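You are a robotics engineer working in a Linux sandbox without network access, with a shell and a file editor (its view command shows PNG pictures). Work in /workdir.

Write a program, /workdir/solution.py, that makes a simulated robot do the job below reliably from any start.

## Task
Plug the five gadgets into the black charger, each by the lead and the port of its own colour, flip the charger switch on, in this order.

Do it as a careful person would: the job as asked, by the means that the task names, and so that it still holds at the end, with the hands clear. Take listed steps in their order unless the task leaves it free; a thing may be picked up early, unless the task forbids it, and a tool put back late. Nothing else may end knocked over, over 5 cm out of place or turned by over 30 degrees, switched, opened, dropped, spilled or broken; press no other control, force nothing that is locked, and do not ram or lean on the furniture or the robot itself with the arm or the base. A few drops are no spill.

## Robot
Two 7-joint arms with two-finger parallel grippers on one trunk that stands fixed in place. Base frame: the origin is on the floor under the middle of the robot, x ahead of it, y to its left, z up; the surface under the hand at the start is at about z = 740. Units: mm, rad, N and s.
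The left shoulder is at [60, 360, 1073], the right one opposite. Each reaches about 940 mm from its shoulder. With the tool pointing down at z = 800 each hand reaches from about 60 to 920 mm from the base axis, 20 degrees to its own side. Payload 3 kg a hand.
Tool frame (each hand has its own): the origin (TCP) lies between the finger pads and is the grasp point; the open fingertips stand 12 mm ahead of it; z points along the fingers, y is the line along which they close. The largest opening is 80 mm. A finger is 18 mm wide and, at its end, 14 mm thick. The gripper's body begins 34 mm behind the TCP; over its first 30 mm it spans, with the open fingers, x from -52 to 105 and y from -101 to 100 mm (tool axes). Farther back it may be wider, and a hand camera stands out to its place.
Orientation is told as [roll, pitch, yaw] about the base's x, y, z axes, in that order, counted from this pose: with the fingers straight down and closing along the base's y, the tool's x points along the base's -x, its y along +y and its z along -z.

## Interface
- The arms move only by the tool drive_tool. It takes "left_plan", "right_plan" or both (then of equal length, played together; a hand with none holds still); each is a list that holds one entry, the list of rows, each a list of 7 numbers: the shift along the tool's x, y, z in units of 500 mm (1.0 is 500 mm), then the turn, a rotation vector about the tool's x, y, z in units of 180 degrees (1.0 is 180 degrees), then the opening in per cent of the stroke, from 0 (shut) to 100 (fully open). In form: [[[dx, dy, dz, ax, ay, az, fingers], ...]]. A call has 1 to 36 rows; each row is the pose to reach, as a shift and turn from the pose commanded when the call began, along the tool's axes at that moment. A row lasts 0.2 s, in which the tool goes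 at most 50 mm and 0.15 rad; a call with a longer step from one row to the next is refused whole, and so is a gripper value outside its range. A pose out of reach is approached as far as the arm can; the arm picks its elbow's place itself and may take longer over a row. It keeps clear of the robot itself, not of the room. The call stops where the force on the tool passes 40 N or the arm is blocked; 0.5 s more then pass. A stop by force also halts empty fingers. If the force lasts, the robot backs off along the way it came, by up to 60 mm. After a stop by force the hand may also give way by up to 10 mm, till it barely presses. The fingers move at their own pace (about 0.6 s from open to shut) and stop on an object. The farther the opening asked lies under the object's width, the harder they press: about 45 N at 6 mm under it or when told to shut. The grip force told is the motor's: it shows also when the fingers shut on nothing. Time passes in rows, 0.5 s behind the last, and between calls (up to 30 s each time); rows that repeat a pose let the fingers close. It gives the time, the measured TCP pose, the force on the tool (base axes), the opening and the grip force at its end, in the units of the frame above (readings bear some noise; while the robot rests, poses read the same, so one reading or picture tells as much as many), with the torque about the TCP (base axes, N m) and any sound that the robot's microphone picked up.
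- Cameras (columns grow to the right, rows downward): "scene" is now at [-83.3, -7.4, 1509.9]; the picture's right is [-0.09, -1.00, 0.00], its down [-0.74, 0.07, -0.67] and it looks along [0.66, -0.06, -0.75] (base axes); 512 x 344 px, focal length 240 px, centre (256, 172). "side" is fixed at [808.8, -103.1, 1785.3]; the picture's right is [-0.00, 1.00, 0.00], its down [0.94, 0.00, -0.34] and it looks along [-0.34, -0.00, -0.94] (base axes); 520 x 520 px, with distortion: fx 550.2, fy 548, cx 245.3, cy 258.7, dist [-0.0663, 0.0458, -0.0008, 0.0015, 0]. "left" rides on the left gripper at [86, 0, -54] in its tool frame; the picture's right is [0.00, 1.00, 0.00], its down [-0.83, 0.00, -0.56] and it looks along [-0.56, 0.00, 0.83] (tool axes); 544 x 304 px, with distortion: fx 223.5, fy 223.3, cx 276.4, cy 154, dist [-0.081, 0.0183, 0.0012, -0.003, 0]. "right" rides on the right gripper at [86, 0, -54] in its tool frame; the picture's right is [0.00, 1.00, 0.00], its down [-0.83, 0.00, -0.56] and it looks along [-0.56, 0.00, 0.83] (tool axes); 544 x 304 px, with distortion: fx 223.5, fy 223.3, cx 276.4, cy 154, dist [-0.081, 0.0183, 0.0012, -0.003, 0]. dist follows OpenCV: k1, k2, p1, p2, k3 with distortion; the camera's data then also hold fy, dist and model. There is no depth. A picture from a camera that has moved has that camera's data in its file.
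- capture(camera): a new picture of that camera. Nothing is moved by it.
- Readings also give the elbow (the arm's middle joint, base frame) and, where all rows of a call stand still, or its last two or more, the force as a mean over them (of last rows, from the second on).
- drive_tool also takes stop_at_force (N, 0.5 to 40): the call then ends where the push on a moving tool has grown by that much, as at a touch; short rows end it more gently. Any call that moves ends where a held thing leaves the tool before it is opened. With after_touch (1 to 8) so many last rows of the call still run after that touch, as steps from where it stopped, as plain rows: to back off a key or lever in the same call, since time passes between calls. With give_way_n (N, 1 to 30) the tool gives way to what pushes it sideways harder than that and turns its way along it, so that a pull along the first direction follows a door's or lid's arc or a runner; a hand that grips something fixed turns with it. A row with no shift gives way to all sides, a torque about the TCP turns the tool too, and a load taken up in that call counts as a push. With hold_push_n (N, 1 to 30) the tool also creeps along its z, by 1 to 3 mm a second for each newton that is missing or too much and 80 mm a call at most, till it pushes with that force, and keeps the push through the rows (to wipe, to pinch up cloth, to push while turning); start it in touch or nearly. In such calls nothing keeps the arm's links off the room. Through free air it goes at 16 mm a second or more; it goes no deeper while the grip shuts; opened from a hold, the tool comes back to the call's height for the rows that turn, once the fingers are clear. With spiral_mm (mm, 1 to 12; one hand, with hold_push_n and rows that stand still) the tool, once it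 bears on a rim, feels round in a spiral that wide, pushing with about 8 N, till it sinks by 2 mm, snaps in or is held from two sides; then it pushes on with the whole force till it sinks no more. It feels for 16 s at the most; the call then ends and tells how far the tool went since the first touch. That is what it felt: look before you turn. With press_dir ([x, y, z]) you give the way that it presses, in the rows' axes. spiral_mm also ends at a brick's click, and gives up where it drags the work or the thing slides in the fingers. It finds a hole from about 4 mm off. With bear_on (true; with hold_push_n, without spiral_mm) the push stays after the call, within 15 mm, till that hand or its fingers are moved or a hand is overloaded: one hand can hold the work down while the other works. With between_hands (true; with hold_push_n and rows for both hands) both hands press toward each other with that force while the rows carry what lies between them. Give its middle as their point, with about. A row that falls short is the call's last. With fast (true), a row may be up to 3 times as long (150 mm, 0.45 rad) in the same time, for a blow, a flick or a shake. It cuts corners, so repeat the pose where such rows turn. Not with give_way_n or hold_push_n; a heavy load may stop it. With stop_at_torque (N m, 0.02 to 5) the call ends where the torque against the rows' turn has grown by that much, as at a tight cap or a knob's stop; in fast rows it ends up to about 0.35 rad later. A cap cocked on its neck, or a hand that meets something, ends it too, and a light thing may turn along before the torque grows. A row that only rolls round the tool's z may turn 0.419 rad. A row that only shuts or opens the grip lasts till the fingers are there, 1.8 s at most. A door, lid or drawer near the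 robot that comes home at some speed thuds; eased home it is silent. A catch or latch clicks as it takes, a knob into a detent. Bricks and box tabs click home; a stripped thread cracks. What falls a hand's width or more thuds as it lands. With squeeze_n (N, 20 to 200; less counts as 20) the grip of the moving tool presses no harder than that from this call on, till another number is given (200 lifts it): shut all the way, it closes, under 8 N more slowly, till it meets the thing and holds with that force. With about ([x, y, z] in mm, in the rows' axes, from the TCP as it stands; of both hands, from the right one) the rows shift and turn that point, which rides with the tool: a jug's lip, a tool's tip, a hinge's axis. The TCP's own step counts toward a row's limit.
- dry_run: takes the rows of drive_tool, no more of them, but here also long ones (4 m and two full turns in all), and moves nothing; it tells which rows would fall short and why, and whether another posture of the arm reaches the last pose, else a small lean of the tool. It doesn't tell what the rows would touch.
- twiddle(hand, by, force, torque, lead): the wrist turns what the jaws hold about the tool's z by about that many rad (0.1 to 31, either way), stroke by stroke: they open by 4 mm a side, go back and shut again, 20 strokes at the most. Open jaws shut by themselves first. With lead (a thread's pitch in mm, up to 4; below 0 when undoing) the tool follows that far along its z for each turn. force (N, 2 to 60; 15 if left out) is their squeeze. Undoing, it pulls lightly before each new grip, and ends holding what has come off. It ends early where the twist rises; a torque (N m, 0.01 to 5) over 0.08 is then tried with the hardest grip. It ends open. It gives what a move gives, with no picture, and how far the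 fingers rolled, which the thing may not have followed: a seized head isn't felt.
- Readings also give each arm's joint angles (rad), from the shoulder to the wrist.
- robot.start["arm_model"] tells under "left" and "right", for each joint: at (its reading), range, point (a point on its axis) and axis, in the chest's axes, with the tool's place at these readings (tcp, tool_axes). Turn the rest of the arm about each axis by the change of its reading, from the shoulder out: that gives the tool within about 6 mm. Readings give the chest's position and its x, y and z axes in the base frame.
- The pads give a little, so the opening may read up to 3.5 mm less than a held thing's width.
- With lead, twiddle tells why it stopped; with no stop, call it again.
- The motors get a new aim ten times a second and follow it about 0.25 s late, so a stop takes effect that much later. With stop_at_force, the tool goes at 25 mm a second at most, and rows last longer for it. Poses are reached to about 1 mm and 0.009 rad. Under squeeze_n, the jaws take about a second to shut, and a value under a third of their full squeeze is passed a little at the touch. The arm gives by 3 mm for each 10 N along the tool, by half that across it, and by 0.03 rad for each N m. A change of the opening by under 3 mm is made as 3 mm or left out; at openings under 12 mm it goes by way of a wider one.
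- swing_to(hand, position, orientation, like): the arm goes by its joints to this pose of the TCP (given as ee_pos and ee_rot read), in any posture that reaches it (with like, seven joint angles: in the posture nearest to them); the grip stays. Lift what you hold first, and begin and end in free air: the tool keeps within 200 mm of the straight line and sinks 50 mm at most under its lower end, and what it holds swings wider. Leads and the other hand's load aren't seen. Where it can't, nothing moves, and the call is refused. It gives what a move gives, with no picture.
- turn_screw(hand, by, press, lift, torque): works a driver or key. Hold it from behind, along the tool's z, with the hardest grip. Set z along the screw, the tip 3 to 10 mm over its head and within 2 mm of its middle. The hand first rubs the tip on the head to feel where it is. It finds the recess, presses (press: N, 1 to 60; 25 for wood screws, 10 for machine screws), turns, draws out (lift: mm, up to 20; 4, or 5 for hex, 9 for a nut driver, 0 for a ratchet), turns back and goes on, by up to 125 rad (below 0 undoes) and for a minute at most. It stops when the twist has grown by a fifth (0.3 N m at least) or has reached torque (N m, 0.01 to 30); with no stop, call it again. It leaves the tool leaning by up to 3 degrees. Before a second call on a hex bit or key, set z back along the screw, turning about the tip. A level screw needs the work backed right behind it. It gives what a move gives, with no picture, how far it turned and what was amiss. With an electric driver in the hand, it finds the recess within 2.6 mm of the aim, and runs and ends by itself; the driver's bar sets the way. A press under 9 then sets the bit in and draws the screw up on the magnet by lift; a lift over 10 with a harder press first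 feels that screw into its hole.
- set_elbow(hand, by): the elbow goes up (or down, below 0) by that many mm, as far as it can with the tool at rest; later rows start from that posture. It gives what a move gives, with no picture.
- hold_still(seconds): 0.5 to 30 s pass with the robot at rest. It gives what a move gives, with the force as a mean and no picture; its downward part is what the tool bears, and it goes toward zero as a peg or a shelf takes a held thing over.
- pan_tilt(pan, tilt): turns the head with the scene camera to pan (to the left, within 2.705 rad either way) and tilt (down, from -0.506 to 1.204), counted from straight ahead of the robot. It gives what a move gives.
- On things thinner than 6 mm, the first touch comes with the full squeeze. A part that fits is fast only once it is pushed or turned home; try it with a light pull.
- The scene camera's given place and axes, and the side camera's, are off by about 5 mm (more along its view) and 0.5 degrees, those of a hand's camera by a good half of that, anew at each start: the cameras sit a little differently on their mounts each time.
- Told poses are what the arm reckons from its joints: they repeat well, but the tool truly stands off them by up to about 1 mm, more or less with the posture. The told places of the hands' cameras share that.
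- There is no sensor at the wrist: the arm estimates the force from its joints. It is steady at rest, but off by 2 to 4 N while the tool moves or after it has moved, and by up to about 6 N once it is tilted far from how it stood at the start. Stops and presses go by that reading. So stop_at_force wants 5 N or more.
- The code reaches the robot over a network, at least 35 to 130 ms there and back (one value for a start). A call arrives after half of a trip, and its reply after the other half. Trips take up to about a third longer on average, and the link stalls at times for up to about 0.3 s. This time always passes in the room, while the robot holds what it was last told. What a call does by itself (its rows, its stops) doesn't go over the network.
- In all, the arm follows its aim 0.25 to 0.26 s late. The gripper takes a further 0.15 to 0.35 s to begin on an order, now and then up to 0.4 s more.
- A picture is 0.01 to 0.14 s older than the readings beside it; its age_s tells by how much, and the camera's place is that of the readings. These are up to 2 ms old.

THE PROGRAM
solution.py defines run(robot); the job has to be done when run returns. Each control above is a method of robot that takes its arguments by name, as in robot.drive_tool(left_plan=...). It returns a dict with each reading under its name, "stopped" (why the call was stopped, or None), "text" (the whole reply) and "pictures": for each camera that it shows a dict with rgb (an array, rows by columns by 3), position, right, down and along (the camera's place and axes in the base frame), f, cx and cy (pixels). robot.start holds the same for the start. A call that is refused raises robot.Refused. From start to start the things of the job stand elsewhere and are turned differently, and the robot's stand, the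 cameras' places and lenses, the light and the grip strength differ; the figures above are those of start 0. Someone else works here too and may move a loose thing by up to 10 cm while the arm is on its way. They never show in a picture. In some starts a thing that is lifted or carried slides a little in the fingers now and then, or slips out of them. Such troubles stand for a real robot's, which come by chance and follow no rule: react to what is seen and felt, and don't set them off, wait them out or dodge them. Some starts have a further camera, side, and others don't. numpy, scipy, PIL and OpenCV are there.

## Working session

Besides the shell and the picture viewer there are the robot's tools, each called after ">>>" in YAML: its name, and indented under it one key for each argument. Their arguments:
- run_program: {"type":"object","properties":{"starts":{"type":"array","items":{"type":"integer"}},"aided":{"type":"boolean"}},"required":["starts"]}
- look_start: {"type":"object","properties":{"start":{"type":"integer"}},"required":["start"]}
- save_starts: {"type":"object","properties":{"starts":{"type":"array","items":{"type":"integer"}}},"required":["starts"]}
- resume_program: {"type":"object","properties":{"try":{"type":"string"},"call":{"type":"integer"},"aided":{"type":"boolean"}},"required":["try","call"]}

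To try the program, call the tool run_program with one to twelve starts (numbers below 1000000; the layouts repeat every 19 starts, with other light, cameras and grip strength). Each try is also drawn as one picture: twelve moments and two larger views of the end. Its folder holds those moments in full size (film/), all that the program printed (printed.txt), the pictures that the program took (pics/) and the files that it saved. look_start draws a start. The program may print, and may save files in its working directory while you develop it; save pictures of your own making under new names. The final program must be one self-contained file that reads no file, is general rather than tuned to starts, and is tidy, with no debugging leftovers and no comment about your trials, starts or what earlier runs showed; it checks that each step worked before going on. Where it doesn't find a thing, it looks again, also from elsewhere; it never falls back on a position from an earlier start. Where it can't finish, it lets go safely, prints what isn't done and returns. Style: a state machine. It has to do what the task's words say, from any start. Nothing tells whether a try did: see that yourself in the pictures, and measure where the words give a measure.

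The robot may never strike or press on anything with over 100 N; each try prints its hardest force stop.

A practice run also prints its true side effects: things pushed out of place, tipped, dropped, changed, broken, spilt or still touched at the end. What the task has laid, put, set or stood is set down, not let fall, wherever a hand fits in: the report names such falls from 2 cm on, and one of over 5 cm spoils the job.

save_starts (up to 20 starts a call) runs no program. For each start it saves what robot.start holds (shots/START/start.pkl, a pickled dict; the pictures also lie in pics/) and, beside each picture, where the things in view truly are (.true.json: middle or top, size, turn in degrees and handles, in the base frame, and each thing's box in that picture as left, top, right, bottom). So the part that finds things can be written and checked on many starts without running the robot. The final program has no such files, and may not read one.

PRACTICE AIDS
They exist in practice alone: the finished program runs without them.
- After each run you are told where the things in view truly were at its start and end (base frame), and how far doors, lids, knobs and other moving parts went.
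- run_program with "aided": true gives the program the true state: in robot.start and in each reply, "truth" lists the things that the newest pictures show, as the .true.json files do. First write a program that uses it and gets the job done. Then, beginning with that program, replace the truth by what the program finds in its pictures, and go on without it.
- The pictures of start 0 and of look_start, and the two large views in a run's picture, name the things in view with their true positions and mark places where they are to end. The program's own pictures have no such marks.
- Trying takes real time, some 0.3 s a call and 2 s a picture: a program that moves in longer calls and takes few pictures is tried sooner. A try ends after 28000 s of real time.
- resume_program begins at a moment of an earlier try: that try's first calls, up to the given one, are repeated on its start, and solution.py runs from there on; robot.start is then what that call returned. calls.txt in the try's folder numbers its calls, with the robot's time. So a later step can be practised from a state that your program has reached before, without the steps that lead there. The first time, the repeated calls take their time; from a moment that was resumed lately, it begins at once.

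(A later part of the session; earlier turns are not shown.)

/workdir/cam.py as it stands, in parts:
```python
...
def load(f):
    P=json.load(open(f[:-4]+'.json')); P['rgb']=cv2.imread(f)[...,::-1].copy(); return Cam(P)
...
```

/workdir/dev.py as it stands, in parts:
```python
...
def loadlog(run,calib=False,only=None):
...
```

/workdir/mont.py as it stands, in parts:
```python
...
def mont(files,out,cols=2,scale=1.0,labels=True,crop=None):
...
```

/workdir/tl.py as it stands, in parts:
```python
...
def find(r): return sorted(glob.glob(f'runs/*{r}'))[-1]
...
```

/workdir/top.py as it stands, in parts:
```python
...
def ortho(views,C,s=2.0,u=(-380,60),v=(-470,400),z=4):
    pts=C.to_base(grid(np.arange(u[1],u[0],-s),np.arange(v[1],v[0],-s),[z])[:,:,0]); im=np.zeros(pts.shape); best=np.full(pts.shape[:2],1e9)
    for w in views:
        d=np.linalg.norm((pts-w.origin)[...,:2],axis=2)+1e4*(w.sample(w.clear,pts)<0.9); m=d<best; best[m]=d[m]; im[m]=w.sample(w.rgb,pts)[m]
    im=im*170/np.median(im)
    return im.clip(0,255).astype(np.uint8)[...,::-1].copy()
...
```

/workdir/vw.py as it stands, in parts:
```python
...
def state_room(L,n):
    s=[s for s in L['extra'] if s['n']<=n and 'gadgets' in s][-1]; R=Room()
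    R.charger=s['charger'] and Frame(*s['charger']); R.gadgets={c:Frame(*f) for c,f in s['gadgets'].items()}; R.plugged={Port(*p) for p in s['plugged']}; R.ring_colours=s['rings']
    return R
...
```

```bash
cd /workdir && cat src/g_room.py src/f_arm.py
```

```text
# --------------------------------------------------------------------------- the room

@dataclass(frozen=True)
class Port:
    colour: str
    on_charger: bool

    def __str__(self):
        return f"the {self.colour} " + ("port of the charger" if self.on_charger else "gadget")


PORTS = [Port(colour, on_charger) for colour in COLOURS for on_charger in (True, False)]


def seat_in(frame):
    """The frame of a plug that is home in the port with this frame."""
    return Frame.at(frame.to_base([-PLUG_HALF, 0, PORT_HEIGHT - PLUG_AXIS]), frame.yaw)


class Chart:
    """A map of the leads on the table, as they were last seen from above."""
    CELL = 1.5

    def __init__(self, table):
        self.points = grid(np.arange(300, 840, self.CELL), np.arange(-660, 660, self.CELL),
                           [table + 3])[:, :, 0]
        self.leads = {colour: np.zeros(self.points.shape[:2], np.float32) for colour in COLOURS}
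        self.update([], [])

    def update(self, views, screens):
        """Take each place from the view that shows it most steeply."""
        least = np.full(self.points.shape[:2], 1.4)
        for view, screen in zip(views, screens):
            sight = view.origin - self.points
            slant = np.linalg.norm(sight[..., :2], axis=2) / sight[..., 2]
            seen = (slant < least) & (view.sample(~screen, self.points) > 0.9)
            least[seen] = slant[seen]
            for colour, lead in self.leads.items():
                lead[seen] = view.sample(view.paint[colour], self.points)[seen]
        self.cords = np.max(list(self.leads.values()), axis=0)
        self.bulk = self.thick(self.cords)

    @staticmethod
    def thick(layer):
        """What is left of a layer without its single cords."""
        return cv2.morphologyEx(layer, cv2.MORPH_OPEN,
                                cv2.getStructuringElement(cv2.MORPH_ELLIPSE, (7, 7)))

    def sample(self, layer, points):
        cells = ((points - self.points[0, 0])[..., :2] / self.CELL).round().astype(int)
        return layer[tuple(np.moveaxis(cells.clip(0, np.subtract(layer.shape, 1)), -1, 0))]

    def clutter(self, colour, points):
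        """How much of the leads lies around points; the given colour counts less."""
        layer = cv2.GaussianBlur(self.cords - 0.75 * self.leads[colour], (0, 0), 21 / self.CELL)
        return self.sample(layer, points)


class Room:
    """What is known of the things on the table, and the space that they take."""

    def __init__(self):
        self.table = 740.0
        self.charger = None
        self.gadgets = {}
        self.backed = {}
        self.ring_colours = np.zeros((len(COLOURS), len(SOCKETS)))
        self.plugged = set()
        self.chart = Chart(self.table)

    def things(self):
        """For each thing its frame and its boxes, the plugs in it included."""
        things = {colour: (frame, GADGETS[colour].boxes) for colour, frame in self.gadgets.items()}
        if self.charger:
            things.update(charger=(self.charger, CHARGER), batten=(self.charger, (BATTEN,)))
        for port in self.plugged:
            name, v = ("charger", self.socket(port.colour)) if port.on_charger else (port.colour, 0)
            frame, boxes = things[name]
            things[name] = frame, boxes + (tuple(np.add(SEATED_PLUG, (0, 0, v, v, 0, 0))),)
        return things

    def socket(self, colour):
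        """The v of the charger's port with this colour's ring."""
        _, order = linear_sum_assignment(self.ring_colours, maximize=True)
        return SOCKETS[order[COLOURS.index(colour)]]

    def frame(self, port):
        if port.on_charger:
            return self.charger.shifted(dv=self.socket(port.colour))
        return self.gadgets[port.colour]

    def seat(self, port):
        return seat_in(self.frame(port))

    def slot(self, colour, v, gap=0.0):
        """The frame of a gadget that stands with its back to the batten."""
        return self.charger.shifted(BATTEN[0] - GADGETS[colour].depth - gap, v)

    def stance(self, colour):
        """A gadget's gap to the batten, the v of its back, and its turn."""
        frame = self.gadgets[colour]
        u, v, _ = self.charger.to_local(frame.to_base([GADGETS[colour].depth, 0, 0]))
        return BATTEN[0] - u, v, wrap(frame.yaw - self.charger.yaw)

    def is_backed(self, colour):
        """Whether a gadget still stands where it was felt to meet the batten."""
        frame, felt = self.gadgets[colour], self.backed.get(colour)
        return felt is not None and frame.distance(felt) < 7 and abs(wrap(frame.yaw - felt.yaw)) < 6

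    def clearance(self, points, radii=0.0, without=()):
        """How far balls stay from the nearest thing; below zero if they are in it."""
        radii = np.broadcast_to(radii, len(points))
        low = points[:, 2] - radii < self.table + 250
        points, radii, least = points[low], radii[low], 30.0
        for name, (frame, boxes) in self.things().items():
            if name in without:
                continue
            local, limits = frame.to_local(points), np.reshape(boxes, (-1, 3, 2))
            near = (np.maximum(limits[..., 0].min(axis=0) - local, local - limits[..., 1].max(axis=0))
                    .max(axis=1) - radii < least)
            if near.any():
                out = np.maximum(limits[:, None, :, 0] - local[near],
                                 local[near] - limits[:, None, :, 1])
                distance = np.linalg.norm(out.clip(0), axis=2) + out.max(axis=2).clip(None, 0)
                least = min(least, float((distance - radii[near]).min()))
        return least

    def hand_clearance(self, arm, poses, opening, without=(), fingers=True):
        path = poses[:1] + between(poses, 20, 10)
        points, radii = map(np.concatenate, zip(*[arm.balls(pose, opening, fingers)
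                                                  for pose in path]))
        lowest = min(np.min(hand_points(0)[1] @ pose.rotation[2]) + pose.z for pose in path)
        return min(self.clearance(points, radii, without), lowest - self.table - 8)

    def gadget_clearance(self, colour, frames, without=()):
        points = np.vstack([frame.to_base(GADGETS[colour].points) for frame in frames])
        return self.clearance(points, without=(colour, *without))

    def screen(self, view, point=None, without=()):
        """Mask of what the fingers and the things cover; with a point, only of those things
        that may stand in front of it."""
        solids = []
        for name, (frame, boxes) in self.things().items():
            for limits in boxes[name in without:]:
                if point is not None and name not in without:
                    ends = frame.to_local([view.origin, point])[:, :2]
                    if ((ends < limits[0:4:2]).all(axis=0) | (ends > limits[1:4:2]).all(axis=0)).any():
                        continue
                if limits[1] > 0 or point is None:
                    solids.append(frame.to_base(box(*limits)))
        return view.cover(solids, grow=1) | ~view.clear

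    def fit_gadget(self, views, colour, frame, reaches=(10, 5, 2, 1)):
        """Fit a gadget from a guess. Keeps the fit, and returns the share that is confirmed."""
        self.gadgets[colour] = frame
        middle = frame.to_base([GADGETS[colour].depth / 2, 0, 0])
        screens = [self.screen(view, middle, (colour,)) for view in views]
        self.gadgets[colour], confirmed = fit_outline(views, frame, [GADGETS[colour].base], colour,
                                                      screens, reaches)
        return confirmed

    def in_sight(self, views, colour):
        """Whether any of the views has a good part of a gadget's place in sight."""
        frame = self.gadgets[colour]
        face = frame.to_base(grid([0], np.linspace(-30, 30, 7), np.linspace(5, 40, 5))[0])
        return any(view.sample(~self.screen(view, frame.origin, (colour,)), face).mean() > 0.8
                   for view in views)

    def still_there(self, views, colour):
        """Whether a gadget stands where it was. If it has only shifted, its frame follows."""
        known = self.gadgets[colour]
        confirmed = self.fit_gadget(views, colour, known, (8, 4, 2))
        fit = self.gadgets[colour]
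        if confirmed < 0.5 or (fit.distance(known) < 6 and abs(wrap(fit.yaw - known.yaw)) < 5):
            self.gadgets[colour] = known
        return confirmed >= 0.5

    def find_gadgets(self, views):
        """Find the gadgets that aren't where they were. Returns those that aren't found."""
        lost = [colour for colour in COLOURS
                if not (colour in self.gadgets and self.still_there(views, colour))]
        places = grid(np.arange(350, 1080, 6), np.arange(-700, 700, 6), [self.table])[:, :, 0]
        for colour in lost:
            votes, looks = 0, 1
            for view, height in itertools.product(views, (12, 40)):
                paint = cv2.morphologyEx(view.paint[colour], cv2.MORPH_OPEN, np.ones((4, 4)))
                votes = votes + view.sample(paint * view.clear, places + height * UP)
                looks = looks + view.sample(view.clear, places + height * UP)
            middle = places.reshape(-1, 3)[np.argmax(cv2.blur(votes / looks, (9, 9)))]
            self.gadgets[colour] = Frame.at(middle, 0).shifted(-GADGETS[colour].depth / 2)
        return [colour for colour in lost if self.search_gadget(views, colour) < 0.35]

    def search_gadget(self, views, colour):
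        """Fit a gadget from guesses around its rough place, and keep the best."""
        rough, half, fits = self.gadgets[colour], GADGETS[colour].depth / 2, []
        for du, dv in ((0, 0), (18, 0), (-18, 0), (0, 18), (0, -18)):
            for turn in (-28, 0, 28):
                self.fit_gadget(views, colour, rough.shifted(half + du, dv, turn).shifted(-half),
                                (14, 8, 4))
                fits.append((self.fit_gadget(views, colour, self.gadgets[colour], (3, 1.5)),
                             self.gadgets[colour]))
            confirmed, self.gadgets[colour] = max(fits, key=lambda fit: fit[0])
            if confirmed > 0.55:
                break
        return confirmed

    def read_rings(self, view):
        """Add what a view shows of the colours of the charger's rings."""
        angles = np.linspace(0, 2 * np.pi, 12, endpoint=False)
        ring = np.column_stack([0 * angles, 9 * np.cos(angles), 9 * np.sin(angles) + PORT_HEIGHT])
        points = self.charger.to_base(ring + np.outer(SOCKETS, [0, 1, 0])[:, None])
        if self.charger.to_local(view.origin)[0] < -80:
            shown = ~self.screen(view, self.charger.origin, ("charger",))
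            self.ring_colours += [view.sample(view.paint[colour] * shown, points).mean(axis=1)
                                  for colour in COLOURS]

    def plugs_in(self, view, colour, centre, radius):
        """The plugs that lie on the table near a point, as (score, frame)."""
        return [(score, frame) for score, frame
                in find_plugs(view, colour, self.screen(view), centre, radius) if score > 0.55]

    def chart_leads(self, views):
        self.chart.update(views, [self.screen(view) for view in views])

    def loose_plugs(self, views, colour):
        """The frames of as many plugs on the table as are still to go in, if they show."""
        middle = np.array([550, 0, self.table])
        plugs = distinct([plug for view in views for plug in self.plugs_in(view, colour, middle, 650)])
        return [frame for _, frame in plugs[:2 - len(self.anchors(colour))]]

    def anchors(self, colour):
        """The frames of the ports in which a lead is plugged."""
        return [self.frame(port) for port in self.plugged if port.colour == colour]

    def shows_plug(self, views, port):
        """Whether a plug stands out of a port in all the views that show the place."""
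        points = self.seat(port).to_base(grid(np.arange(-20, -1, 2), (-2.5, 0, 2.5), [PLUG_AXIS]))
        shares = []
        for view in views:
            shown = view.sample(view.clear & ~view.foreign(port.colour), points) > 0.9
            if shown.mean() > 0.4:
                shares.append(view.sample(view.paint[port.colour], points)[shown].mean())
        return bool(shares) and min(shares) > 0.6


# --------------------------------------------------------------------------- arms

FINGERS_DOWN = np.diag([-1.0, 1.0, -1.0])
SHOULDER, UPPER_ARM, FOREARM, REACH = np.array([60.0, 360.0, 1073.0]), 326.6, 392.8, 716.0
PLAIN_POSTURE = [0.0, 0.3, 0.0, 1.8, 0.0, 1.1, 0.0]


@dataclass(frozen=True)
class Pose:
    """A place of the tool. Its camera is behind it, seen along the yaw; with a lean, the
    fingers point forward as well as down, and with a roll to the left."""
    x: float
    y: float
    z: float
    yaw: float = 0.0
    lean: float = 0.0
    roll: float = 0.0

    @classmethod
    def at(cls, point, yaw=0.0, lean=0.0, roll=0.0):
        return cls(*map(float, point), float(yaw), float(lean), float(roll))

    @cached_property
    def position(self):
        return np.array([self.x, self.y, self.z])

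    @cached_property
    def rotation(self):
        return Rotation.from_euler("ZYX", [self.yaw, -self.lean, self.roll],
                                   degrees=True).as_matrix() @ FINGERS_DOWN

    def moved(self, shift):
        return Pose.at(self.position + shift, self.yaw, self.lean, self.roll)

    def at_least(self, height):
        return replace(self, z=max(self.z, height))


def between(poses, step, turn):
    """Poses along a path, at most a step and a turn apart, without the first."""
    path = []
    for start, end in zip(poses, poses[1:]):
        first, change = np.array(astuple(start)), np.subtract(astuple(end), astuple(start))
        count = int(np.ceil(max(np.linalg.norm(change[:3]) / step,
                                np.abs(change[3:]).sum() / turn, 1e-6)))
        path += [Pose(*(first + change * (k + 1) / count)) for k in range(count)]
    return path


@lru_cache
def hand_points(opening):
    """The hand's surface in the tool frame: first the fingers, then all the rest."""
    fingers = np.vstack([np.vstack([corners, (corners[:8] + corners[8:]) / 2])
                         for corners in finger_solids(opening)])
    camera = [(x, y, z) for y in (-14, 0, 14) for x, z in (
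        (96, -47), (77, -60), (108, -66), (89, -79), (86, -53), (102, -56), (70, -71), (70, -85),
        (55, -77), (55, -91), (40, -83), (40, -97))]
    return fingers, np.vstack([surface((-21, 21, -101, 101, -100, -34)), camera,
                               surface((-31, 31, -96, 96, -165, -100), 16),
                               surface((-52, -30, -18, 18, -81, -45))])


class Arm:
    """One arm, moved to poses in the base frame."""

    def __init__(self, robot, hand):
        self.robot, self.hand = robot, hand
        self.side = 1 if hand == "left" else -1
        self.shoulder = SHOULDER * [1, self.side, 1]
        self.reading = robot.start
        self.aim = Pose(0, 0, 0)
        self.aim = self.measured
        self.opening = self.width
        self.camera = Camera(robot.start["pictures"][hand], self.aim)

    def read(self, name):
        return np.array(self.reading[f"{self.hand}_{name}"], float)

    @property
    def measured(self):
        roll, pitch, yaw = np.degrees(self.read("ee_rot"))
        return Pose.at(self.read("ee_pos"), self.aim.yaw + wrap(yaw - self.aim.yaw), -pitch, roll)

    @property
    def width(self):
        return float(self.read("grip_width"))

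    @property
    def force(self):
        return self.read("contact_force")

    def twist(self, pose):
        """The wrist's turn from the middle of its range."""
        return wrap(pose.yaw + 45 * self.side)

    def wound(self, pose):
        """The pose with its yaw counted within the wrist's range."""
        return replace(pose, yaw=self.twist(pose) - 45 * self.side)

    def wrist(self, pose):
        axis = pose.rotation[:, 2]
        flange = pose.position - 207 * axis
        inward = self.shoulder - flange
        inward -= axis * (inward @ axis)
        return flange + 88 * inward / np.linalg.norm(inward)

    def strain(self, pose):
        """How near a pose is to the end of the arm's or the wrist's range; over 1 is beyond."""
        return max(np.linalg.norm(self.wrist(pose) - self.shoulder) / REACH,
                   abs(self.twist(pose)) / 144)

    def bend(self, pose):
        """How far the tool is bent in from the line of the forearm, with the elbow up."""
        line = self.wrist(pose) - self.shoulder
        length = np.linalg.norm(line)
        cosine = (length ** 2 + FOREARM ** 2 - UPPER_ARM ** 2) / (2 * length * FOREARM)
        return np.degrees(np.arccos(line @ pose.rotation[:, 2] / length) - np.arccos(min(cosine, 1)))

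    @property
    def elbow_aside(self):
        """How far the elbow is from the upright plane through the shoulder and the wrist."""
        normal = np.cross(UP, self.wrist(self.aim) - self.shoulder)
        return abs((self.read("elbow") - self.shoulder) @ normal) / np.linalg.norm(normal)

    def raise_elbow(self, by):
        self.reading = self.robot.set_elbow(hand=self.hand, by=by)

    @property
    def contorted(self):
        return np.abs(self.read("joint angles")[[0, 2, 4]]).max() > 0.9

    def swing_to(self, pose):
        """Go to a pose by the joints, ending in the plain posture."""
        self.reading = self.robot.swing_to(
            hand=self.hand, position=pose.position.tolist(), like=PLAIN_POSTURE,
            orientation=np.radians([pose.roll, -pose.lean, pose.yaw]).tolist())
        self.aim = pose
        self.reckon()

    def balls(self, pose, opening, fingers=True):
        """Centres and radii of balls that outline the hand, the wrist and the forearm."""
        tips, rest = hand_points(round(opening))
        points = (np.vstack([tips, rest]) if fingers else rest) @ pose.rotation.T + pose.position
        wrist = self.wrist(pose)
        forearm = self.shoulder + 250 * UP - wrist
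        thick = ([pose.position - back * pose.rotation[:, 2] for back in (140, 175, 210)]
                 + [wrist + length * forearm / np.linalg.norm(forearm) for length in (0, 60, 130)])
        return np.vstack([points, thick]), np.r_[np.zeros(len(points)), 50, 55, 55, 70, 70, 70]

    def plan(self, path):
        axes = self.aim.rotation
        return {f"{self.hand}_plan": [[
            [*map(float, (pose.position - self.aim.position) @ axes / 500),
             *map(float, Rotation.from_matrix(axes.T @ pose.rotation).as_rotvec() / np.pi),
             float(np.clip(self.opening / 0.8, 0, 100))] for pose in path]]}

    def reaches(self, *poses):
        """Whether the arm could follow a path from where it is."""
        path = between((self.aim,) + poses, 250, 40)
        try:
            return "fall short" not in self.robot.dry_run(**self.plan(path))["text"]
        except self.robot.Refused:
            return False

    def move(self, *poses, opening=None, step=45.0, rest=0, **options):
        """Follow a path and rest for some rows. False if the arm is stopped or falls short."""
        if opening is not None:
            self.opening = opening
        path = between((self.aim,) + poses, step, min(8.0, step / 3))
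        path += [poses[-1] if poses else self.aim] * rest
        for first in range(0, len(path), 22):
            part = path[first:first + 22]
            self.reading = self.robot.drive_tool(**self.plan(part), **options)
            self.aim = part[-1]
            if self.reading["stopped"] or "out of reach" in self.reading["text"] or self.lag > 14:
                self.aim = self.measured
                return False
        return True

    @property
    def lag(self):
        return float(np.linalg.norm(self.aim.position - self.measured.position))

    def reckon(self):
        """At rest in free air, correct the aim on record by the measured pose."""
        share = 1.0 if self.lag > 1.5 else 0.4
        self.aim = Pose(*np.average([astuple(self.aim), astuple(self.measured)], axis=0,
                                    weights=[1 - share, share]))

    def press(self, start, direction, lead, limit):
        """Push along the line from a pose, never aiming more than a lead ahead of the tool, till
        it gets no farther or passes a limit. Returns how far along the line it is."""
        before, depth = -np.inf, (self.measured.position - start.position) @ direction
        while before + 0.3 < depth < limit:
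            self.move(start.moved((depth + lead) * direction), step=2, rest=1)
            before, depth = depth, (self.measured.position - start.position) @ direction
        return float(depth)

    def grip(self, opening, **options):
        """Open or shut the fingers and wait for them."""
        self.move(opening=opening, rest=6, **options)

    def look(self):
        picture = self.robot.capture(camera=self.hand)["pictures"][self.hand]
        return View(self.camera, picture, self.width)
```

```bash
cd /workdir && cat src/d_view.py src/e_fit.py
```

```text
# --------------------------------------------------------------------------- pictures

# Hue window and the saturations at which a pixel counts as none and as all of the colour.
PAINT = {
    "red": (-9, 8, 0.20, 0.55),
    "pink": (-62, -8, 0.09, 0.32),
    "yellow": (39, 85, 0.22, 0.60),
    "green": (98, 168, 0.14, 0.42),
    "blue": (208, 233, 0.26, 0.46),
    "orange": (17, 30, 0.50, 0.68),
}


def told_place(picture):
    axes = np.column_stack([picture["right"], picture["down"], picture["along"]])
    return np.array(picture["position"], float), Rotation.from_matrix(axes).as_matrix()


class Camera:
    """Lens, colour cast and mounting of a hand camera, from a picture taken at rest."""
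    MARGIN = np.array([24, 12])

    def __init__(self, picture, tool):
        origin, axes = told_place(picture)
        self.tool = (tool.position - origin) @ axes, axes.T @ tool.rotation
        lens = np.array([[picture["f"], 0, picture["cx"]],
                         [0, picture.get("fy", picture["f"]), picture["cy"]], [0, 0, 1]], float)
        ideal = lens.copy()
        ideal[:2, 2] += self.MARGIN
        size = np.array(picture["rgb"].shape[1::-1])
        self.focal, self.centre = np.diag(ideal)[:2], ideal[:2, 2]
        self.maps = cv2.initUndistortRectifyMap(
            lens, np.array(picture.get("dist", np.zeros(5)), float), None, ideal,
            tuple(map(int, size + 2 * self.MARGIN)), cv2.CV_32FC1)
        self.inside = np.all([(m > 1) & (m < n - 2) for m, n in zip(self.maps, size)], axis=0)
        self.mount = np.zeros(6)
        pixels = picture["rgb"].reshape(-1, 3).astype(np.float32)
        top = pixels.max(axis=1)
        grey = pixels[(pixels.min(axis=1) > 0.7 * top) & (top > 60) & (top < 245)]
        self.cast = (np.median(grey / grey.mean(axis=1, keepdims=True), axis=0)
                     if len(grey) > 500 else np.ones(3, np.float32))


class View:
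    """An undistorted, white-balanced picture, and where it was taken from."""

    def __init__(self, camera, picture, opening):
        self.camera, self.opening = camera, opening
        self.rgb = cv2.remap(picture["rgb"].astype(np.float32), *camera.maps,
                             cv2.INTER_CUBIC).clip(0, 255) / camera.cast
        self.told = origin, axes = told_place(picture)
        self.tool = origin + axes @ camera.tool[0], axes @ camera.tool[1]
        self.remount(camera.mount)

    def remount(self, mount):
        origin, axes = self.told
        self.origin = origin + axes @ mount[:3]
        self.axes = axes @ Rotation.from_rotvec(mount[3:], degrees=True).as_matrix()

    def from_tool(self, points):
        return np.asarray(points, float) @ self.tool[1].T + self.tool[0]

    def depth(self, points):
        return (np.asarray(points) - self.origin) @ self.axes[:, 2]

    def project(self, points):
        local = (np.asarray(points) - self.origin) @ self.axes
        return (local[..., :2] / np.maximum(local[..., 2:], 3.0) * self.camera.focal
                + self.camera.centre)

    def hit(self, pixels, point, normal=UP):
        """Where the rays through the pixels meet a plane."""
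        flat = (np.asarray(pixels, float) - self.camera.centre) / self.camera.focal
        rays = flat @ self.axes[:, :2].T + self.axes[:, 2]
        return self.origin + rays * (((point - self.origin) @ normal) / (rays @ normal))[..., None]

    def sample(self, image, points):
        """Values of a map of this view at points in space; zero outside the picture."""
        points = np.asarray(points)
        pixels = self.project(points).astype(np.float32)
        pixels[self.depth(points) < 5] = -9
        values = cv2.remap(image.astype(np.float32, copy=False),
                           pixels.reshape(-1, pixels.shape[-2], 2), None, cv2.INTER_LINEAR)
        return values.reshape(points.shape[:-1] + image.shape[2:])

    def outline(self, corners):
        return cv2.convexHull(self.project(corners).astype(np.float32))[:, 0]

    def cover(self, solids, grow=0):
        """Mask of the pixels that convex solids cover."""
        mask = np.zeros(self.rgb.shape[:2], np.uint8)
        for corners in solids:
            if self.depth(corners).max() > 5:
                cv2.fillConvexPoly(mask, self.outline(corners).clip(-9e3, 9e3).round()
                                   .astype(np.int32), 1)
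        return cv2.dilate(mask, np.ones((2 * grow + 1,) * 2, np.uint8)) > 0

    @cached_property
    def clear(self):
        """Mask of the pixels that show the room rather than the hand's own fingers."""
        fingers = [self.from_tool(corners) for corners in finger_solids(self.opening)]
        return self.camera.inside & ~self.cover(fingers, grow=1)

    @cached_property
    def paint(self):
        """For each colour, how much of each pixel it fills."""
        hue, saturation, value = cv2.split(
            cv2.cvtColor(cv2.GaussianBlur(self.rgb, (0, 0), 0.6), cv2.COLOR_RGB2HSV))
        hue = (hue + 90) % 360 - 90
        lit = ramp(value, 18, 32)
        return {name: (ramp(hue, low - 2, low + 2) * ramp(hue, high + 2, high - 2)
                       * ramp(saturation, none, full) * lit).astype(np.float32)
                for name, (low, high, none, full) in PAINT.items()}

    @cached_property
    def any_paint(self):
        return np.max([self.paint[colour] for colour in COLOURS], axis=0)

    def foreign(self, colour):
        """Mask of the pixels on or next to a lead or gadget of another colour."""
        others = np.max([self.paint[c] for c in COLOURS if c != colour], axis=0)
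        solid = cv2.morphologyEx((others > 0.6).astype(np.uint8), cv2.MORPH_OPEN, np.ones((2, 2)))
        return (cv2.dilate(solid, np.ones((3, 3))) > 0) & (self.paint[colour] < 0.7)


def strongest_rise(profiles, steps):
    """Place and steepness of the strongest rise in each row of profiles."""
    slope = np.gradient(cv2.GaussianBlur(profiles, (9, 1), 1.2), axis=1)
    rows, peak = np.arange(len(slope)), slope[:, 1:-1].argmax(axis=1) + 1
    before, top, after = (slope[rows, peak + k] for k in (-1, 0, 1))
    shift = np.clip(0.5 * (after - before) / np.maximum(2 * top - before - after, 1e-6), -1, 1)
    return steps[peak] + shift * (steps[1] - steps[0]), top


def profiles(image, pixels, normals, steps):
    """Values of a picture along lines through the pixels."""
    at = (pixels[:, None] + normals[:, None] * steps[:, None]).astype(np.float32)
    return cv2.remap(image.astype(np.float32, copy=False), at, None, cv2.INTER_LINEAR)


def pad_edges(view):
    """Points on the edges of the dark finger pads, and the edges' normals in the picture."""
    half, (front, rear, depth, wide) = view.opening / 2, PAD
    points, along, outward = [], [], []
    for side, share in itertools.product((-1, 1), np.linspace(0.25, 0.8, 6)):
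        y = side * (half + share * depth)
        points += [(wide, y, front), (-wide, y, rear),
                   (wide, side * (half + depth), rear + share * (front - rear))]
        along += [(0, 1, 0), (0, 1, 0), (0, 0, 1)]
        outward += [(0, 0, 1), (0, 0, -1), (0, side, 0)]
    pixels, along, outward = (view.project(view.from_tool(np.add(points, step)))
                              for step in (0, along, outward))
    normals = (along - pixels)[:, ::-1] * [1, -1]
    normals /= np.linalg.norm(normals, axis=1, keepdims=True)
    normals *= np.sign(np.sum(normals * (outward - pixels), axis=1))[:, None]
    return view.from_tool(points), normals


def calibrate(views):
    """Find how a hand camera truly sits from where it sees its own pads. True if it fits."""
    shifts = np.array(list(itertools.product(range(-10, 11), range(-10, 11), range(-14, 15, 2))))
    contrast, edges = 0, []
    for view in views:
        view.remount(np.zeros(6))
        points, normals = pad_edges(view)
        grey = np.sqrt(view.rgb.mean(axis=2))
        pixels = view.project(points - (shifts @ view.axes.T)[:, None]).astype(np.float32)
        outside, inside = (cv2.remap(grey, (pixels + step * normals).astype(np.float32), None,
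                                     cv2.INTER_LINEAR) for step in (2, -2))
        contrast = contrast + (outside - inside).clip(-3, 3).sum(axis=1)
        edges.append((view, points, normals, grey))
    found, steps = [], np.arange(-5, 5.1, 0.5)
    for view, points, normals, grey in edges:
        pixels = view.project(points - view.axes @ shifts[np.argmax(contrast)])
        offset, steepness = strongest_rise(profiles(grey, pixels, normals, steps), steps)
        found.append((view, points, pixels + normals * offset[:, None], normals, steepness > 0.15))

    def misfit(guess):
        errors = []
        for view, points, pixels, normals, good in found:
            view.remount(guess[:6])
            errors.append((np.sum((pixels - view.project(points)) * normals, axis=1)
                           - guess[6])[good])
        return np.concatenate(errors)

    spread = np.array([3, 3, 4, 0.06, 0.06, 0.15, 0.5])
    fit = least_squares(lambda guess: np.r_[misfit(guess), 0.5 * guess / spread], np.zeros(7),
                        loss="soft_l1", f_scale=0.5)
    good = np.sum(np.abs(misfit(fit.x)) < 0.8) > 0.7 * len(points) * len(views)
    if good:
        views[0].camera.mount = fit.x[:6]
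    for view in views:
        view.remount(view.camera.mount)
    return good


def fit_ring(view, centre, yaw, signal, search=8.0):
    """Centre of the port ring near a point of an upright face, or None if none shows there.

    The signal is a map of the view in which the ring is brighter than the face.
    """
    normal, side = heading(yaw), heading(yaw + 90)
    sight = centre - view.origin
    if sight @ normal < 0.3 * np.linalg.norm(sight) or view.depth(centre) < 20:
        return None
    inner, outer = RING
    reach = np.arange(-search - 16, search + 16.1, 0.5)
    plane = centre + reach[None, :, None] * side + reach[:, None, None] * UP
    radius = np.hypot(*np.meshgrid(*[np.arange(-16, 16.1, 0.5)] * 2))
    pattern = ramp(radius, inner - 1, inner + 1) * ramp(radius, outer + 1, outer - 1)
    match = cv2.matchTemplate(view.sample(signal, plane), pattern.astype(np.float32),
                              cv2.TM_CCOEFF_NORMED)
    _, likeness, _, (column, row) = cv2.minMaxLoc(match)
    if likeness < 0.45:
        return None
    centre = plane[row + 32, column + 32]
    angles = np.linspace(0, 2 * np.pi, 40, endpoint=False)
    spokes = np.column_stack([np.cos(angles), np.sin(angles)])
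    steps = np.arange(-2.5, 2.6, 0.25)
    for _ in range(2):
        rows, offsets, strengths = [], [], []
        for edge, sense in ((inner, 1), (outer, -1)):
            line = centre + (spokes @ [side, UP])[:, None] * (edge + steps)[:, None]
            offset, strength = strongest_rise(sense * view.sample(signal, line), steps)
            rows.append(np.column_stack([spokes, np.tile([sense > 0, sense < 0], (40, 1))]))
            offsets.append(offset)
            strengths.append(strength / max(np.percentile(strength, 70), 1e-6)
                             * (view.sample(view.clear, line).min(axis=1) > 0.5))
        rows, offsets = np.vstack(rows), np.concatenate(offsets)
        strong = np.concatenate(strengths) > 0.4
        weight = strong * 1.0
        for _ in range(5):
            shift = np.linalg.lstsq(rows * weight[:, None], offsets * weight, rcond=None)[0]
            error = rows @ shift - offsets
            weight = strong / np.hypot(1, error / 0.3) ** 2
        centre = centre + shift[:2] @ [side, UP]
    on_circle = np.mean(strong & (np.abs(error) < 0.7))
    return centre if on_circle > 0.5 and abs(shift[3]) < 1.5 else None



def trace_outline(view, frame, solids, colour, screen, reach):
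    """Points on a model's outline, the pixels at which its colour ends there, the outline's
    normals in the picture, and whether an end was found."""
    points, normals = [], []
    for corners in solids:
        if view.depth(frame.to_base(corners)).min() < 15:
            continue
        pixels = view.project(frame.to_base(corners))
        hull = cv2.convexHull(pixels.astype(np.float32), returnPoints=False)[:, 0]
        others = view.cover([frame.to_base(c) for c in solids if c is not corners], 1)
        for a, b in zip(hull, np.roll(hull, -1)):
            edge = pixels[b] - pixels[a]
            length = np.linalg.norm(edge)
            count = min(int(length / 1.5), 14)
            normal = edge[::-1] * [1, -1] / max(length, 1e-6)
            for share in (np.arange(count) + 0.5) / max(count, 1):
                column, row = (pixels[a] + share * edge).round().astype(int)
                if (0 <= row < others.shape[0] and 0 <= column < others.shape[1]
                        and not others[row, column] and not screen[row, column]):
                    points.append(corners[a] + share * (corners[b] - corners[a]))
                    normals.append(normal)
    if len(points) < 4:
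        return None
    points, normals = np.array(points), np.array(normals)
    pixels = view.project(frame.to_base(points))
    span = 2.5 + reach * view.camera.focal[0] / view.depth(frame.origin)
    steps = np.arange(-span, span + 0.1, 0.5)
    offset, steepness = strongest_rise(
        -profiles(view.paint[colour], pixels, normals, steps), steps)
    return points, pixels + normals * offset[:, None], normals, steepness > 0.04


def fit_outline(views, frame, solids, colour, screens, reaches=(8, 4, 2, 1)):
    """Shift and turn a model on the table till its outline lies on the edges of its colour.

    Screens are masks of what stands in the way in each view. Returns the frame and the share
    of the outline that is confirmed.
    """
    for reach in reaches:
        traces = [(view, trace) for view, screen in zip(views, screens)
                  if (trace := trace_outline(view, frame, solids, colour, screen, reach))]
        if not traces:
            return frame, 0.0
        found = np.concatenate([trace[3] for _, trace in traces])

        def misfit(guess):
            return np.concatenate([
                np.sum((view.project(guess.to_base(points)) - pixels) * normals, axis=1)
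                for view, (points, pixels, normals, _) in traces])

        error = misfit(frame)
        slopes = np.column_stack([misfit(frame.shifted(*step)) - error for step in np.eye(3)]
                                 + [np.ones(len(error))])
        weight = found * 1.0
        for _ in range(6):
            rows = slopes * weight[:, None]
            step = np.linalg.solve(rows.T @ slopes + np.diag([0.02, 0.02, 0.02, 10]),
                                   -rows.T @ error)
            weight = found / (1 + ((error + slopes @ step) / 0.7) ** 2)
        frame = frame.shifted(*step[:3])
    return frame, float(np.mean(found & (np.abs(error + slopes @ step) < 1.2)))


def find_charger(views, table):
    """The charger's frame, from its row of coloured rings and its orange switch."""
    places = grid(np.arange(400, 1000, 2), np.arange(-500, 500, 2), [table])[:, :, 0]
    spokes = [np.cos(a) * heading(90) + np.sin(a) * UP for a in np.arange(6) * np.pi / 3]
    rings = switch = 0
    for view in views:
        paint = view.any_paint * view.clear
        on, off = (np.mean([view.sample(paint, places + PORT_HEIGHT * UP + radius * spoke)
                            for spoke in spokes], axis=0) for radius in (9, 17))
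        hole = view.sample(paint, places + PORT_HEIGHT * UP)
        rings = rings + np.maximum(on - off - 0.5 * hole, 0) ** 2
        switch = switch + view.sample(view.paint["orange"] * view.clear, places + SWITCH)
    row = sum(np.roll(np.sqrt(rings), int(v / 2), axis=1) for v in SOCKETS)
    rough = Frame.at(places.reshape(-1, 3)[np.argmax(cv2.blur(row, (3, 3)) ** 2
                                                     * cv2.blur(switch, (9, 9)))], 0)
    frame = fit_rings(views, rough, SOCKETS, True, spread=(10, 10, 0.1, 0.15))
    return frame and replace(frame, z=table)


def fit_rings(views, frame, places, bright, spread):
    """Move a frame (within a spread of u, v, z and yaw) so that the rings at these places of
    its face lie where they are seen. None unless they show in two views."""
    seen = []
    for view, v in itertools.product(views, places):
        signal = view.rgb.max(axis=2) if bright else view.rgb.min(axis=2)
        centre = fit_ring(view, frame.to_base([0, v, PORT_HEIGHT]), frame.yaw, signal, 9)
        if centre is not None:
            seen.append((view, v, view.project(centre)))
    if len({view for view, _, _ in seen}) < 2:
        return None

    def moved(step):
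        return Frame.at(frame.to_base(step[:3]), frame.yaw + step[3])

    def misfit(step):
        return np.concatenate([view.project(moved(step).to_base([0, v, PORT_HEIGHT])) - pixel
                               for view, v, pixel in seen] + [0.4 * step / spread])

    return moved(least_squares(misfit, np.zeros(4), loss="soft_l1", f_scale=0.5).x)


def oriented_template():
    """Points around a plug, and weights that tell where its colour should and shouldn't be."""
    length = np.linspace(-11, 11, 7)
    parts = ((length, (-3.5, 0, 3.5), 1.0), (length, (-11, 11), -0.7),
             ((20, 24, 28), (-4, 0, 4), -0.5), ((-17, -20, -23, -26), (0,), 0.3),
             ((-22, -27), (-8, 8), -0.2))
    points = [grid(u, v, [PLUG_AXIS]).reshape(-1, 3) for u, v, _ in parts]
    weights = [np.full(len(p), part[2] / len(p)) for p, part in zip(points, parts)]
    return np.vstack(points), np.concatenate(weights)


def find_plugs(view, colour, screen, centre, radius):
    """Plugs of a colour that lie within a radius of a point of the table, as (score, frame)."""
    reach = np.arange(-radius, radius, 1.5)
    points = centre + grid(reach, reach, [PLUG_AXIS])[:, :, 0]
    sight = points - view.origin
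    steep = np.linalg.norm(sight[..., :2], axis=2) < -1.5 * sight[..., 2]
    paint = view.paint[colour] * ~screen
    thick = cv2.blur(view.sample(paint, points) * steep, (7, 7))
    thick -= cv2.blur(thick, (31, 31))
    paint = np.where(view.foreign(colour) | screen, np.maximum(paint, 0.4), paint)
    template, weights = oriented_template()
    offsets = grid(np.arange(-12, 13, 2), (-2, 0, 2), [0]).reshape(-1, 1, 3)
    found = []
    for _ in range(6):
        row, column = np.unravel_index(np.argmax(thick), thick.shape)
        if thick[row, column] < 0.35:
            break
        cv2.circle(thick, (int(column), int(row)), 9, 0, -1)
        frames = [Frame.at(points[row, column] - PLUG_AXIS * UP, yaw) for yaw in range(0, 360, 8)]
        scores = view.sample(paint, [f.to_base(template + offsets) for f in frames]) @ weights
        turn, shift = np.unravel_index(np.argmax(scores), scores.shape)
        if scores[turn, shift] < 0.55:
            continue
        frame, confirmed = fit_outline(
            [view], frames[turn].shifted(*offsets[shift, 0, :2]), [PLUG_BODY, PLUG_TAIL], colour,
            [screen | view.foreign(colour)], (2, 1, 0.5))
        found.append((scores[turn, shift] * confirmed, replace(frame, yaw=wrap(frame.yaw))))
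    return distinct(found)


def distinct(plugs):
    """The best of the (score, frame) pairs that lie at each place, the best first."""
    kept = []
    for score, frame in sorted(plugs, key=lambda plug: -plug[0]):
        if all(frame.distance(other) > 11 and (abs(other.to_local(frame.origin)[1]) > 8
                                               or frame.distance(other) > 30)
               for _, other in kept):
            kept.append((score, frame))
    return kept
```

```bash
cd /workdir && cat hook.py d2.py mk.sh tl.py top.py vw.py dev.py; ls; ls runs | tail -30
```

```text
import pickle, time
LOG = []
_look = Arm.look
def look(self):
    v = _look(self)
    P = self.robot.last_picture
    LOG.append(dict(hand=self.hand, n=self.robot.n, tool=v.tool, opening=v.opening, mount=self.camera.mount.copy(), t=self.reading['t'],
                    pic={k: x for k, x in P.items() if k != 'rgb'}, png=cv2.imencode('.png', P['rgb'])[1].tobytes(), note=NOTE[0]))
    return v
NOTE = ['']
Arm.look = look
class Spy:
    def __init__(s, r):
        s.r = r; s.n = 0; s.start = r.start; s.Refused = r.Refused; s.calls = []
    def __getattr__(s, name):
        f = getattr(s.r, name)
        def g(**kw):
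            s.n += 1
            out = f(**kw)
            if name == 'capture': s.last_picture = out['pictures'][kw['camera']]
            s.calls.append((s.n, name, kw, {k: x for k, x in out.items() if k != 'pictures'}))
            return out
        return g
def dump(spy, extra=None):
    pickle.dump(dict(views=LOG, calls=spy.calls, start={k: x for k, x in spy.start.items() if k != 'pictures'},
                     pics={h: spy.start['pictures'][h] for h in HANDS}, extra=extra), open('log.pkl', 'wb'))
#HOOK
STATES=[]
def _wrap(name):
    f=getattr(Job,name)
    def g(self,*a):
        NOTE[0]=name+' '+' '.join(x.hand if isinstance(x,Arm) else str(x) if x is None or isinstance(x,(str,Port)) else str([round(k) for k in astuple(x)]) for x in a)
        R=self.room
        STATES.append(dict(n=self.robot.n,note=NOTE[0],t=max(x.reading['t'] for x in self.arms),wall=time.time()-T0,charger=R.charger and astuple(R.charger),gadgets={c:astuple(f) for c,f in R.gadgets.items()},plugged=[astuple(p) for p in R.plugged],rings=R.ring_colours.copy()))
        if STOP(self,name): return None
        return f(self,*a)
    setattr(Job,name,g)
T0=time.time()
for _n in [n for n in 'survey recover arrange push carry choose tow pick lay insert inspect switch confirm reseat'.split() if hasattr(Job,n)]: _wrap(_n)
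_print=print
def print(*a): STATES.append(dict(n=SPY[0].n,note='!! '+' '.join(map(str,a)),t=0,wall=time.time()-T0)); _print(SPY[0].n,*a)
SPY=[None]
def STOP(job,name): return #STOP
def run(robot):
    SPY[0]=spy=Spy(robot)
    try: Job(spy).run()
    finally: dump(spy,STATES)
#!/bin/bash
# mk.sh [stop condition]: dev build with logging
cd /workdir; ./build.sh
python - "$1" <<'P'
import sys
s=open('d2.py').read().replace('#HOOK',open('hook.py').read()).replace('#STOP',sys.argv[1] or 'False')
open('solution.py','w').write(open('core.py').read()+s)
P
python -c "import ast;ast.parse(open('solution.py').read())"
import sys,glob,pickle,numpy as np
def find(r): return sorted(glob.glob(f'runs/*{r}'))[-1]
def tl(r,a=0,b=99999):
    L=pickle.load(open(find(r)+'/log.pkl','rb')); 
    print(' | '.join(f"{s['n']} {s['note'].replace(' port of the charger','C').replace(' gadget','G').replace('the ','').replace(', 740','').replace(', ',',')}" for s in L['extra'] if a<=s['n']<=b and s['note'].strip() not in('arrange','choose'))[:int(sys.argv[4]) if len(sys.argv)>4 else 2500], 'wall',round(L['extra'][-1]['wall']))
def calls(r,a,b):
    L=pickle.load(open(find(r)+'/log.pkl','rb'))
    for n,name,kw,o in L['calls']:
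        if a<=n<=b:
            if name=='drive_tool':
                h='left' if 'left_plan' in kw else 'right'; rows=kw[h+'_plan'][0]
                print(n,h[0],len(rows),o[h+'_ee_pos'],np.degrees(o[h+'_ee_rot']).round(1),'F',o[h+'_contact_force'],'w',o[h+'_grip_width'],(o['stopped'] or '')[:75])
            elif name=='dry_run' and 'fall short' in o['text']: print(n,o['text'][:200])
            elif name=='capture': print(n,'cap')
if __name__=='__main__':
    if sys.argv[1]=='c': calls(sys.argv[2],int(sys.argv[3]),int(sys.argv[4]))
    else: tl(sys.argv[1],*map(int,sys.argv[2:4]))
# top.py run ranges [cols]: rectified top views of the overview looks, with what was done next
from vw import *
def ortho(views,C,s=2.0,u=(-380,60),v=(-470,400),z=4):
    pts=C.to_base(grid(np.arange(u[1],u[0],-s),np.arange(v[1],v[0],-s),[z])[:,:,0]); im=np.zeros(pts.shape); best=np.full(pts.shape[:2],1e9)
    for w in views:
        d=np.linalg.norm((pts-w.origin)[...,:2],axis=2)+1e4*(w.sample(w.clear,pts)<0.9); m=d<best; best[m]=d[m]; im[m]=w.sample(w.rgb,pts)[m]
    im=im*170/np.median(im)
    return im.clip(0,255).astype(np.uint8)[...,::-1].copy()
def short(n):
    w=n.split(); return w[0][:3]+'.'+w[2][0]+('C' if 'charger' in n else 'G')+(w[-1][0].upper() if w[0]=='pick' else '') if w[0] in('pick','lay','insert','tow') else '!' if w[0]=='!!' else w[0][:4]
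if __name__=='__main__':
    f=sel(sys.argv[2]); L=loadlog(find(sys.argv[1]),only=lambda i,x:f(i,x) and x['note'].startswith('choose')); ims=[]
    S=L['extra']; st=[s['n'] for s in S if s['note'].startswith('choose')]; G={}
    for v in L['V']: G.setdefault(max(n for n in st if n<v.n),[]).append(v)
    for n,vs in G.items():
        im=ortho(vs,state_room(L,n).charger); nx=min([k for k in st if k>n]+[1e9])
        cv2.putText(im,str(n)+' '+' '.join(short(s['note']) for s in S if n<s['n']<=nx and not s['note'].startswith('choose')),(3,im.shape[0]-6),0,0.45,(0,0,255),1); ims.append(im)
    mont(ims,'v/a.png',int(sys.argv[3]) if len(sys.argv)>3 else 4,1.0); print(len(ims))
# vw.py run n-list|a-b [cols] [scale] : logged views, upright
from dev import *
from tl import find
import sys
def sel(spec):
    r=[tuple(map(int,p.split('-'))) for p in spec.split(',')]
    return lambda i,x: any(p[0]<=x['n']<=p[-1] for p in r)
def state_room(L,n):
    s=[s for s in L['extra'] if s['n']<=n and 'gadgets' in s][-1]; R=Room()
    R.charger=s['charger'] and Frame(*s['charger']); R.gadgets={c:Frame(*f) for c,f in s['gadgets'].items()}; R.plugged={Port(*p) for p in s['plugged']}; R.ring_colours=s['rings']
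    return R
def lab(v,im=None):
    im=(bgr(v) if im is None else im)[::-1,::-1].copy(); cv2.putText(im,f'{v.n} {v.note[:44]}',(3,im.shape[0]-8),0,0.5,(0,255,255),1); return im
if __name__=='__main__':
    L=loadlog(find(sys.argv[1]),only=sel(sys.argv[2]))
    mont([lab(v) for v in L['V']],'v/a.png',int(sys.argv[3]) if len(sys.argv)>3 else 3,float(sys.argv[4]) if len(sys.argv)>4 else 0.8); print(len(L['V']))
import pickle,glob,numpy as np,cv2,json,time
from scipy.spatial.transform import Rotation as Rot
import core; from core import *
from mont import mont
def startcam(S,P,h):
    r,p,y=np.degrees(S[h+'_ee_rot']); return Camera(P,Pose.at(S[h+'_ee_pos'],y,-p,r))
def pngviews(run,s,h):
    S=pickle.load(open(f'shots/{s}/start.pkl','rb')); c=startcam(S,S['pictures'][h],h); out=[]
    for f in sorted(glob.glob(f'{run}/pics/*_{h}.png')):
        J=json.load(open(f[:-4]+'.json')); J['rgb']=cv2.imread(f)[...,::-1].copy(); out.append(View(c,J,80))
    return out
def bgr(v): return (v.rgb*v.camera.cast).clip(0,255).astype(np.uint8)[...,::-1].copy()
def truth(s):
    T={}
    for f in glob.glob(f'shots/{s%19}/pics/*.true.json'):
        for t in json.load(open(f))['things']: T[t['name'],tuple(t['centre'])]=t
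    return list(T.values())
def loadlog(run,calib=False,only=None):
    L=pickle.load(open((run if run.startswith('runs') else glob.glob(f'runs/{run}')[0])+'/log.pkl','rb'))
    cams={h:startcam(L['start'],L['pics'][h],h) for h in HANDS}; V=[]
    for r in L['views']:
        cams[r['hand']].mount=r['mount']
    for i,r in enumerate(L['views']):
        if only and not only(i,r): continue
        P=dict(r['pic'],rgb=cv2.imdecode(np.frombuffer(r['png'],np.uint8),1))
        v=View(cams[r['hand']],P,r['opening']); v.hand=r['hand']; v.n=r['n']; v.i=i; v.note=r['note']; V.append(v)
    if calib:
        L['ok']=[bool(calibrate([v for v in V if v.hand==h][:4])) for h in HANDS]
    L['V']=V; return L
np.set_printoptions(precision=2,suppress=True,linewidth=170)
build.sh
cam.py
col.py
core.py
d1.py
d2.py
d3.py
dev.py
e1.py
e2.py
e3.py
ed.py
hook.py
ins.py
lib0.py
m1.py
m2.py
mk.sh
mont.py
pics
pk.py
rooms.pkl
rooms19.pkl
runs
shots
show.py
solution.py
src
src_v14
start0
t1.py
t10.py
t11.py
t12.py
t13.py
t14.py
t15.py
t16.py
t17.py
t18.py
t19.py
t2.py
t20.py
t21.py
t22.py
t23.py
t3.py
t4.py
t5.py
t6.py
t7.py
t8.py
t9.py
tl.py
top.py
v
vw.py
x5.pkl
010_start1
010_start3
010_start7
011_start0
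012_start124
012_start125
012_start126
012_start127
012_start128
012_start129
012_start130
012_start131
012_start132
013_start7
014_start0
014_start1
014_start15
014_start3
014_start7
014_start9
015_start209
015_start210
015_start211
015_start212
015_start213
015_start214
015_start215
015_start216
015_start217
015_start218
```

```bash
cd /workdir && cat > t24.py <<'E'
# first overview of each run, rectified
from top import *
ims=[]
for r in sys.argv[1:]:
    L=pickle.load(open(find(r)+'/log.pkl','rb')); S=L['extra']
    st=[s['n'] for s in S if s['note'].startswith('choose')]
    if not st: continue
    n0=st[0]; nx=min([s['n'] for s in S if s['n']>n0]+[1e9])
    L=loadlog(find(r),only=lambda i,x:(n0<x['n']<=nx and x['note'].startswith('choose')) or (x['n']<60 and x['note'].startswith('survey')))
    im=ortho(L['V'],state_room(L,n0).charger,s=2.2,u=(-380,110),v=(-520,660))
    cv2.putText(im,r,(3,im.shape[0]-6),0,0.45,(0,0,255),1); ims.append(im)
mont(ims,'v/a.png',3,1.0)
E
python t24.py 015_start209 015_start210 015_start211 015_start212 015_start213 015_start214 015_start215 015_start216 015_start217 015_start218 012_start124 012_start125 012_start126 012_start127 012_start128 012_start129 012_start130 012_start131 012_start132
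```

```text
(no output)
```

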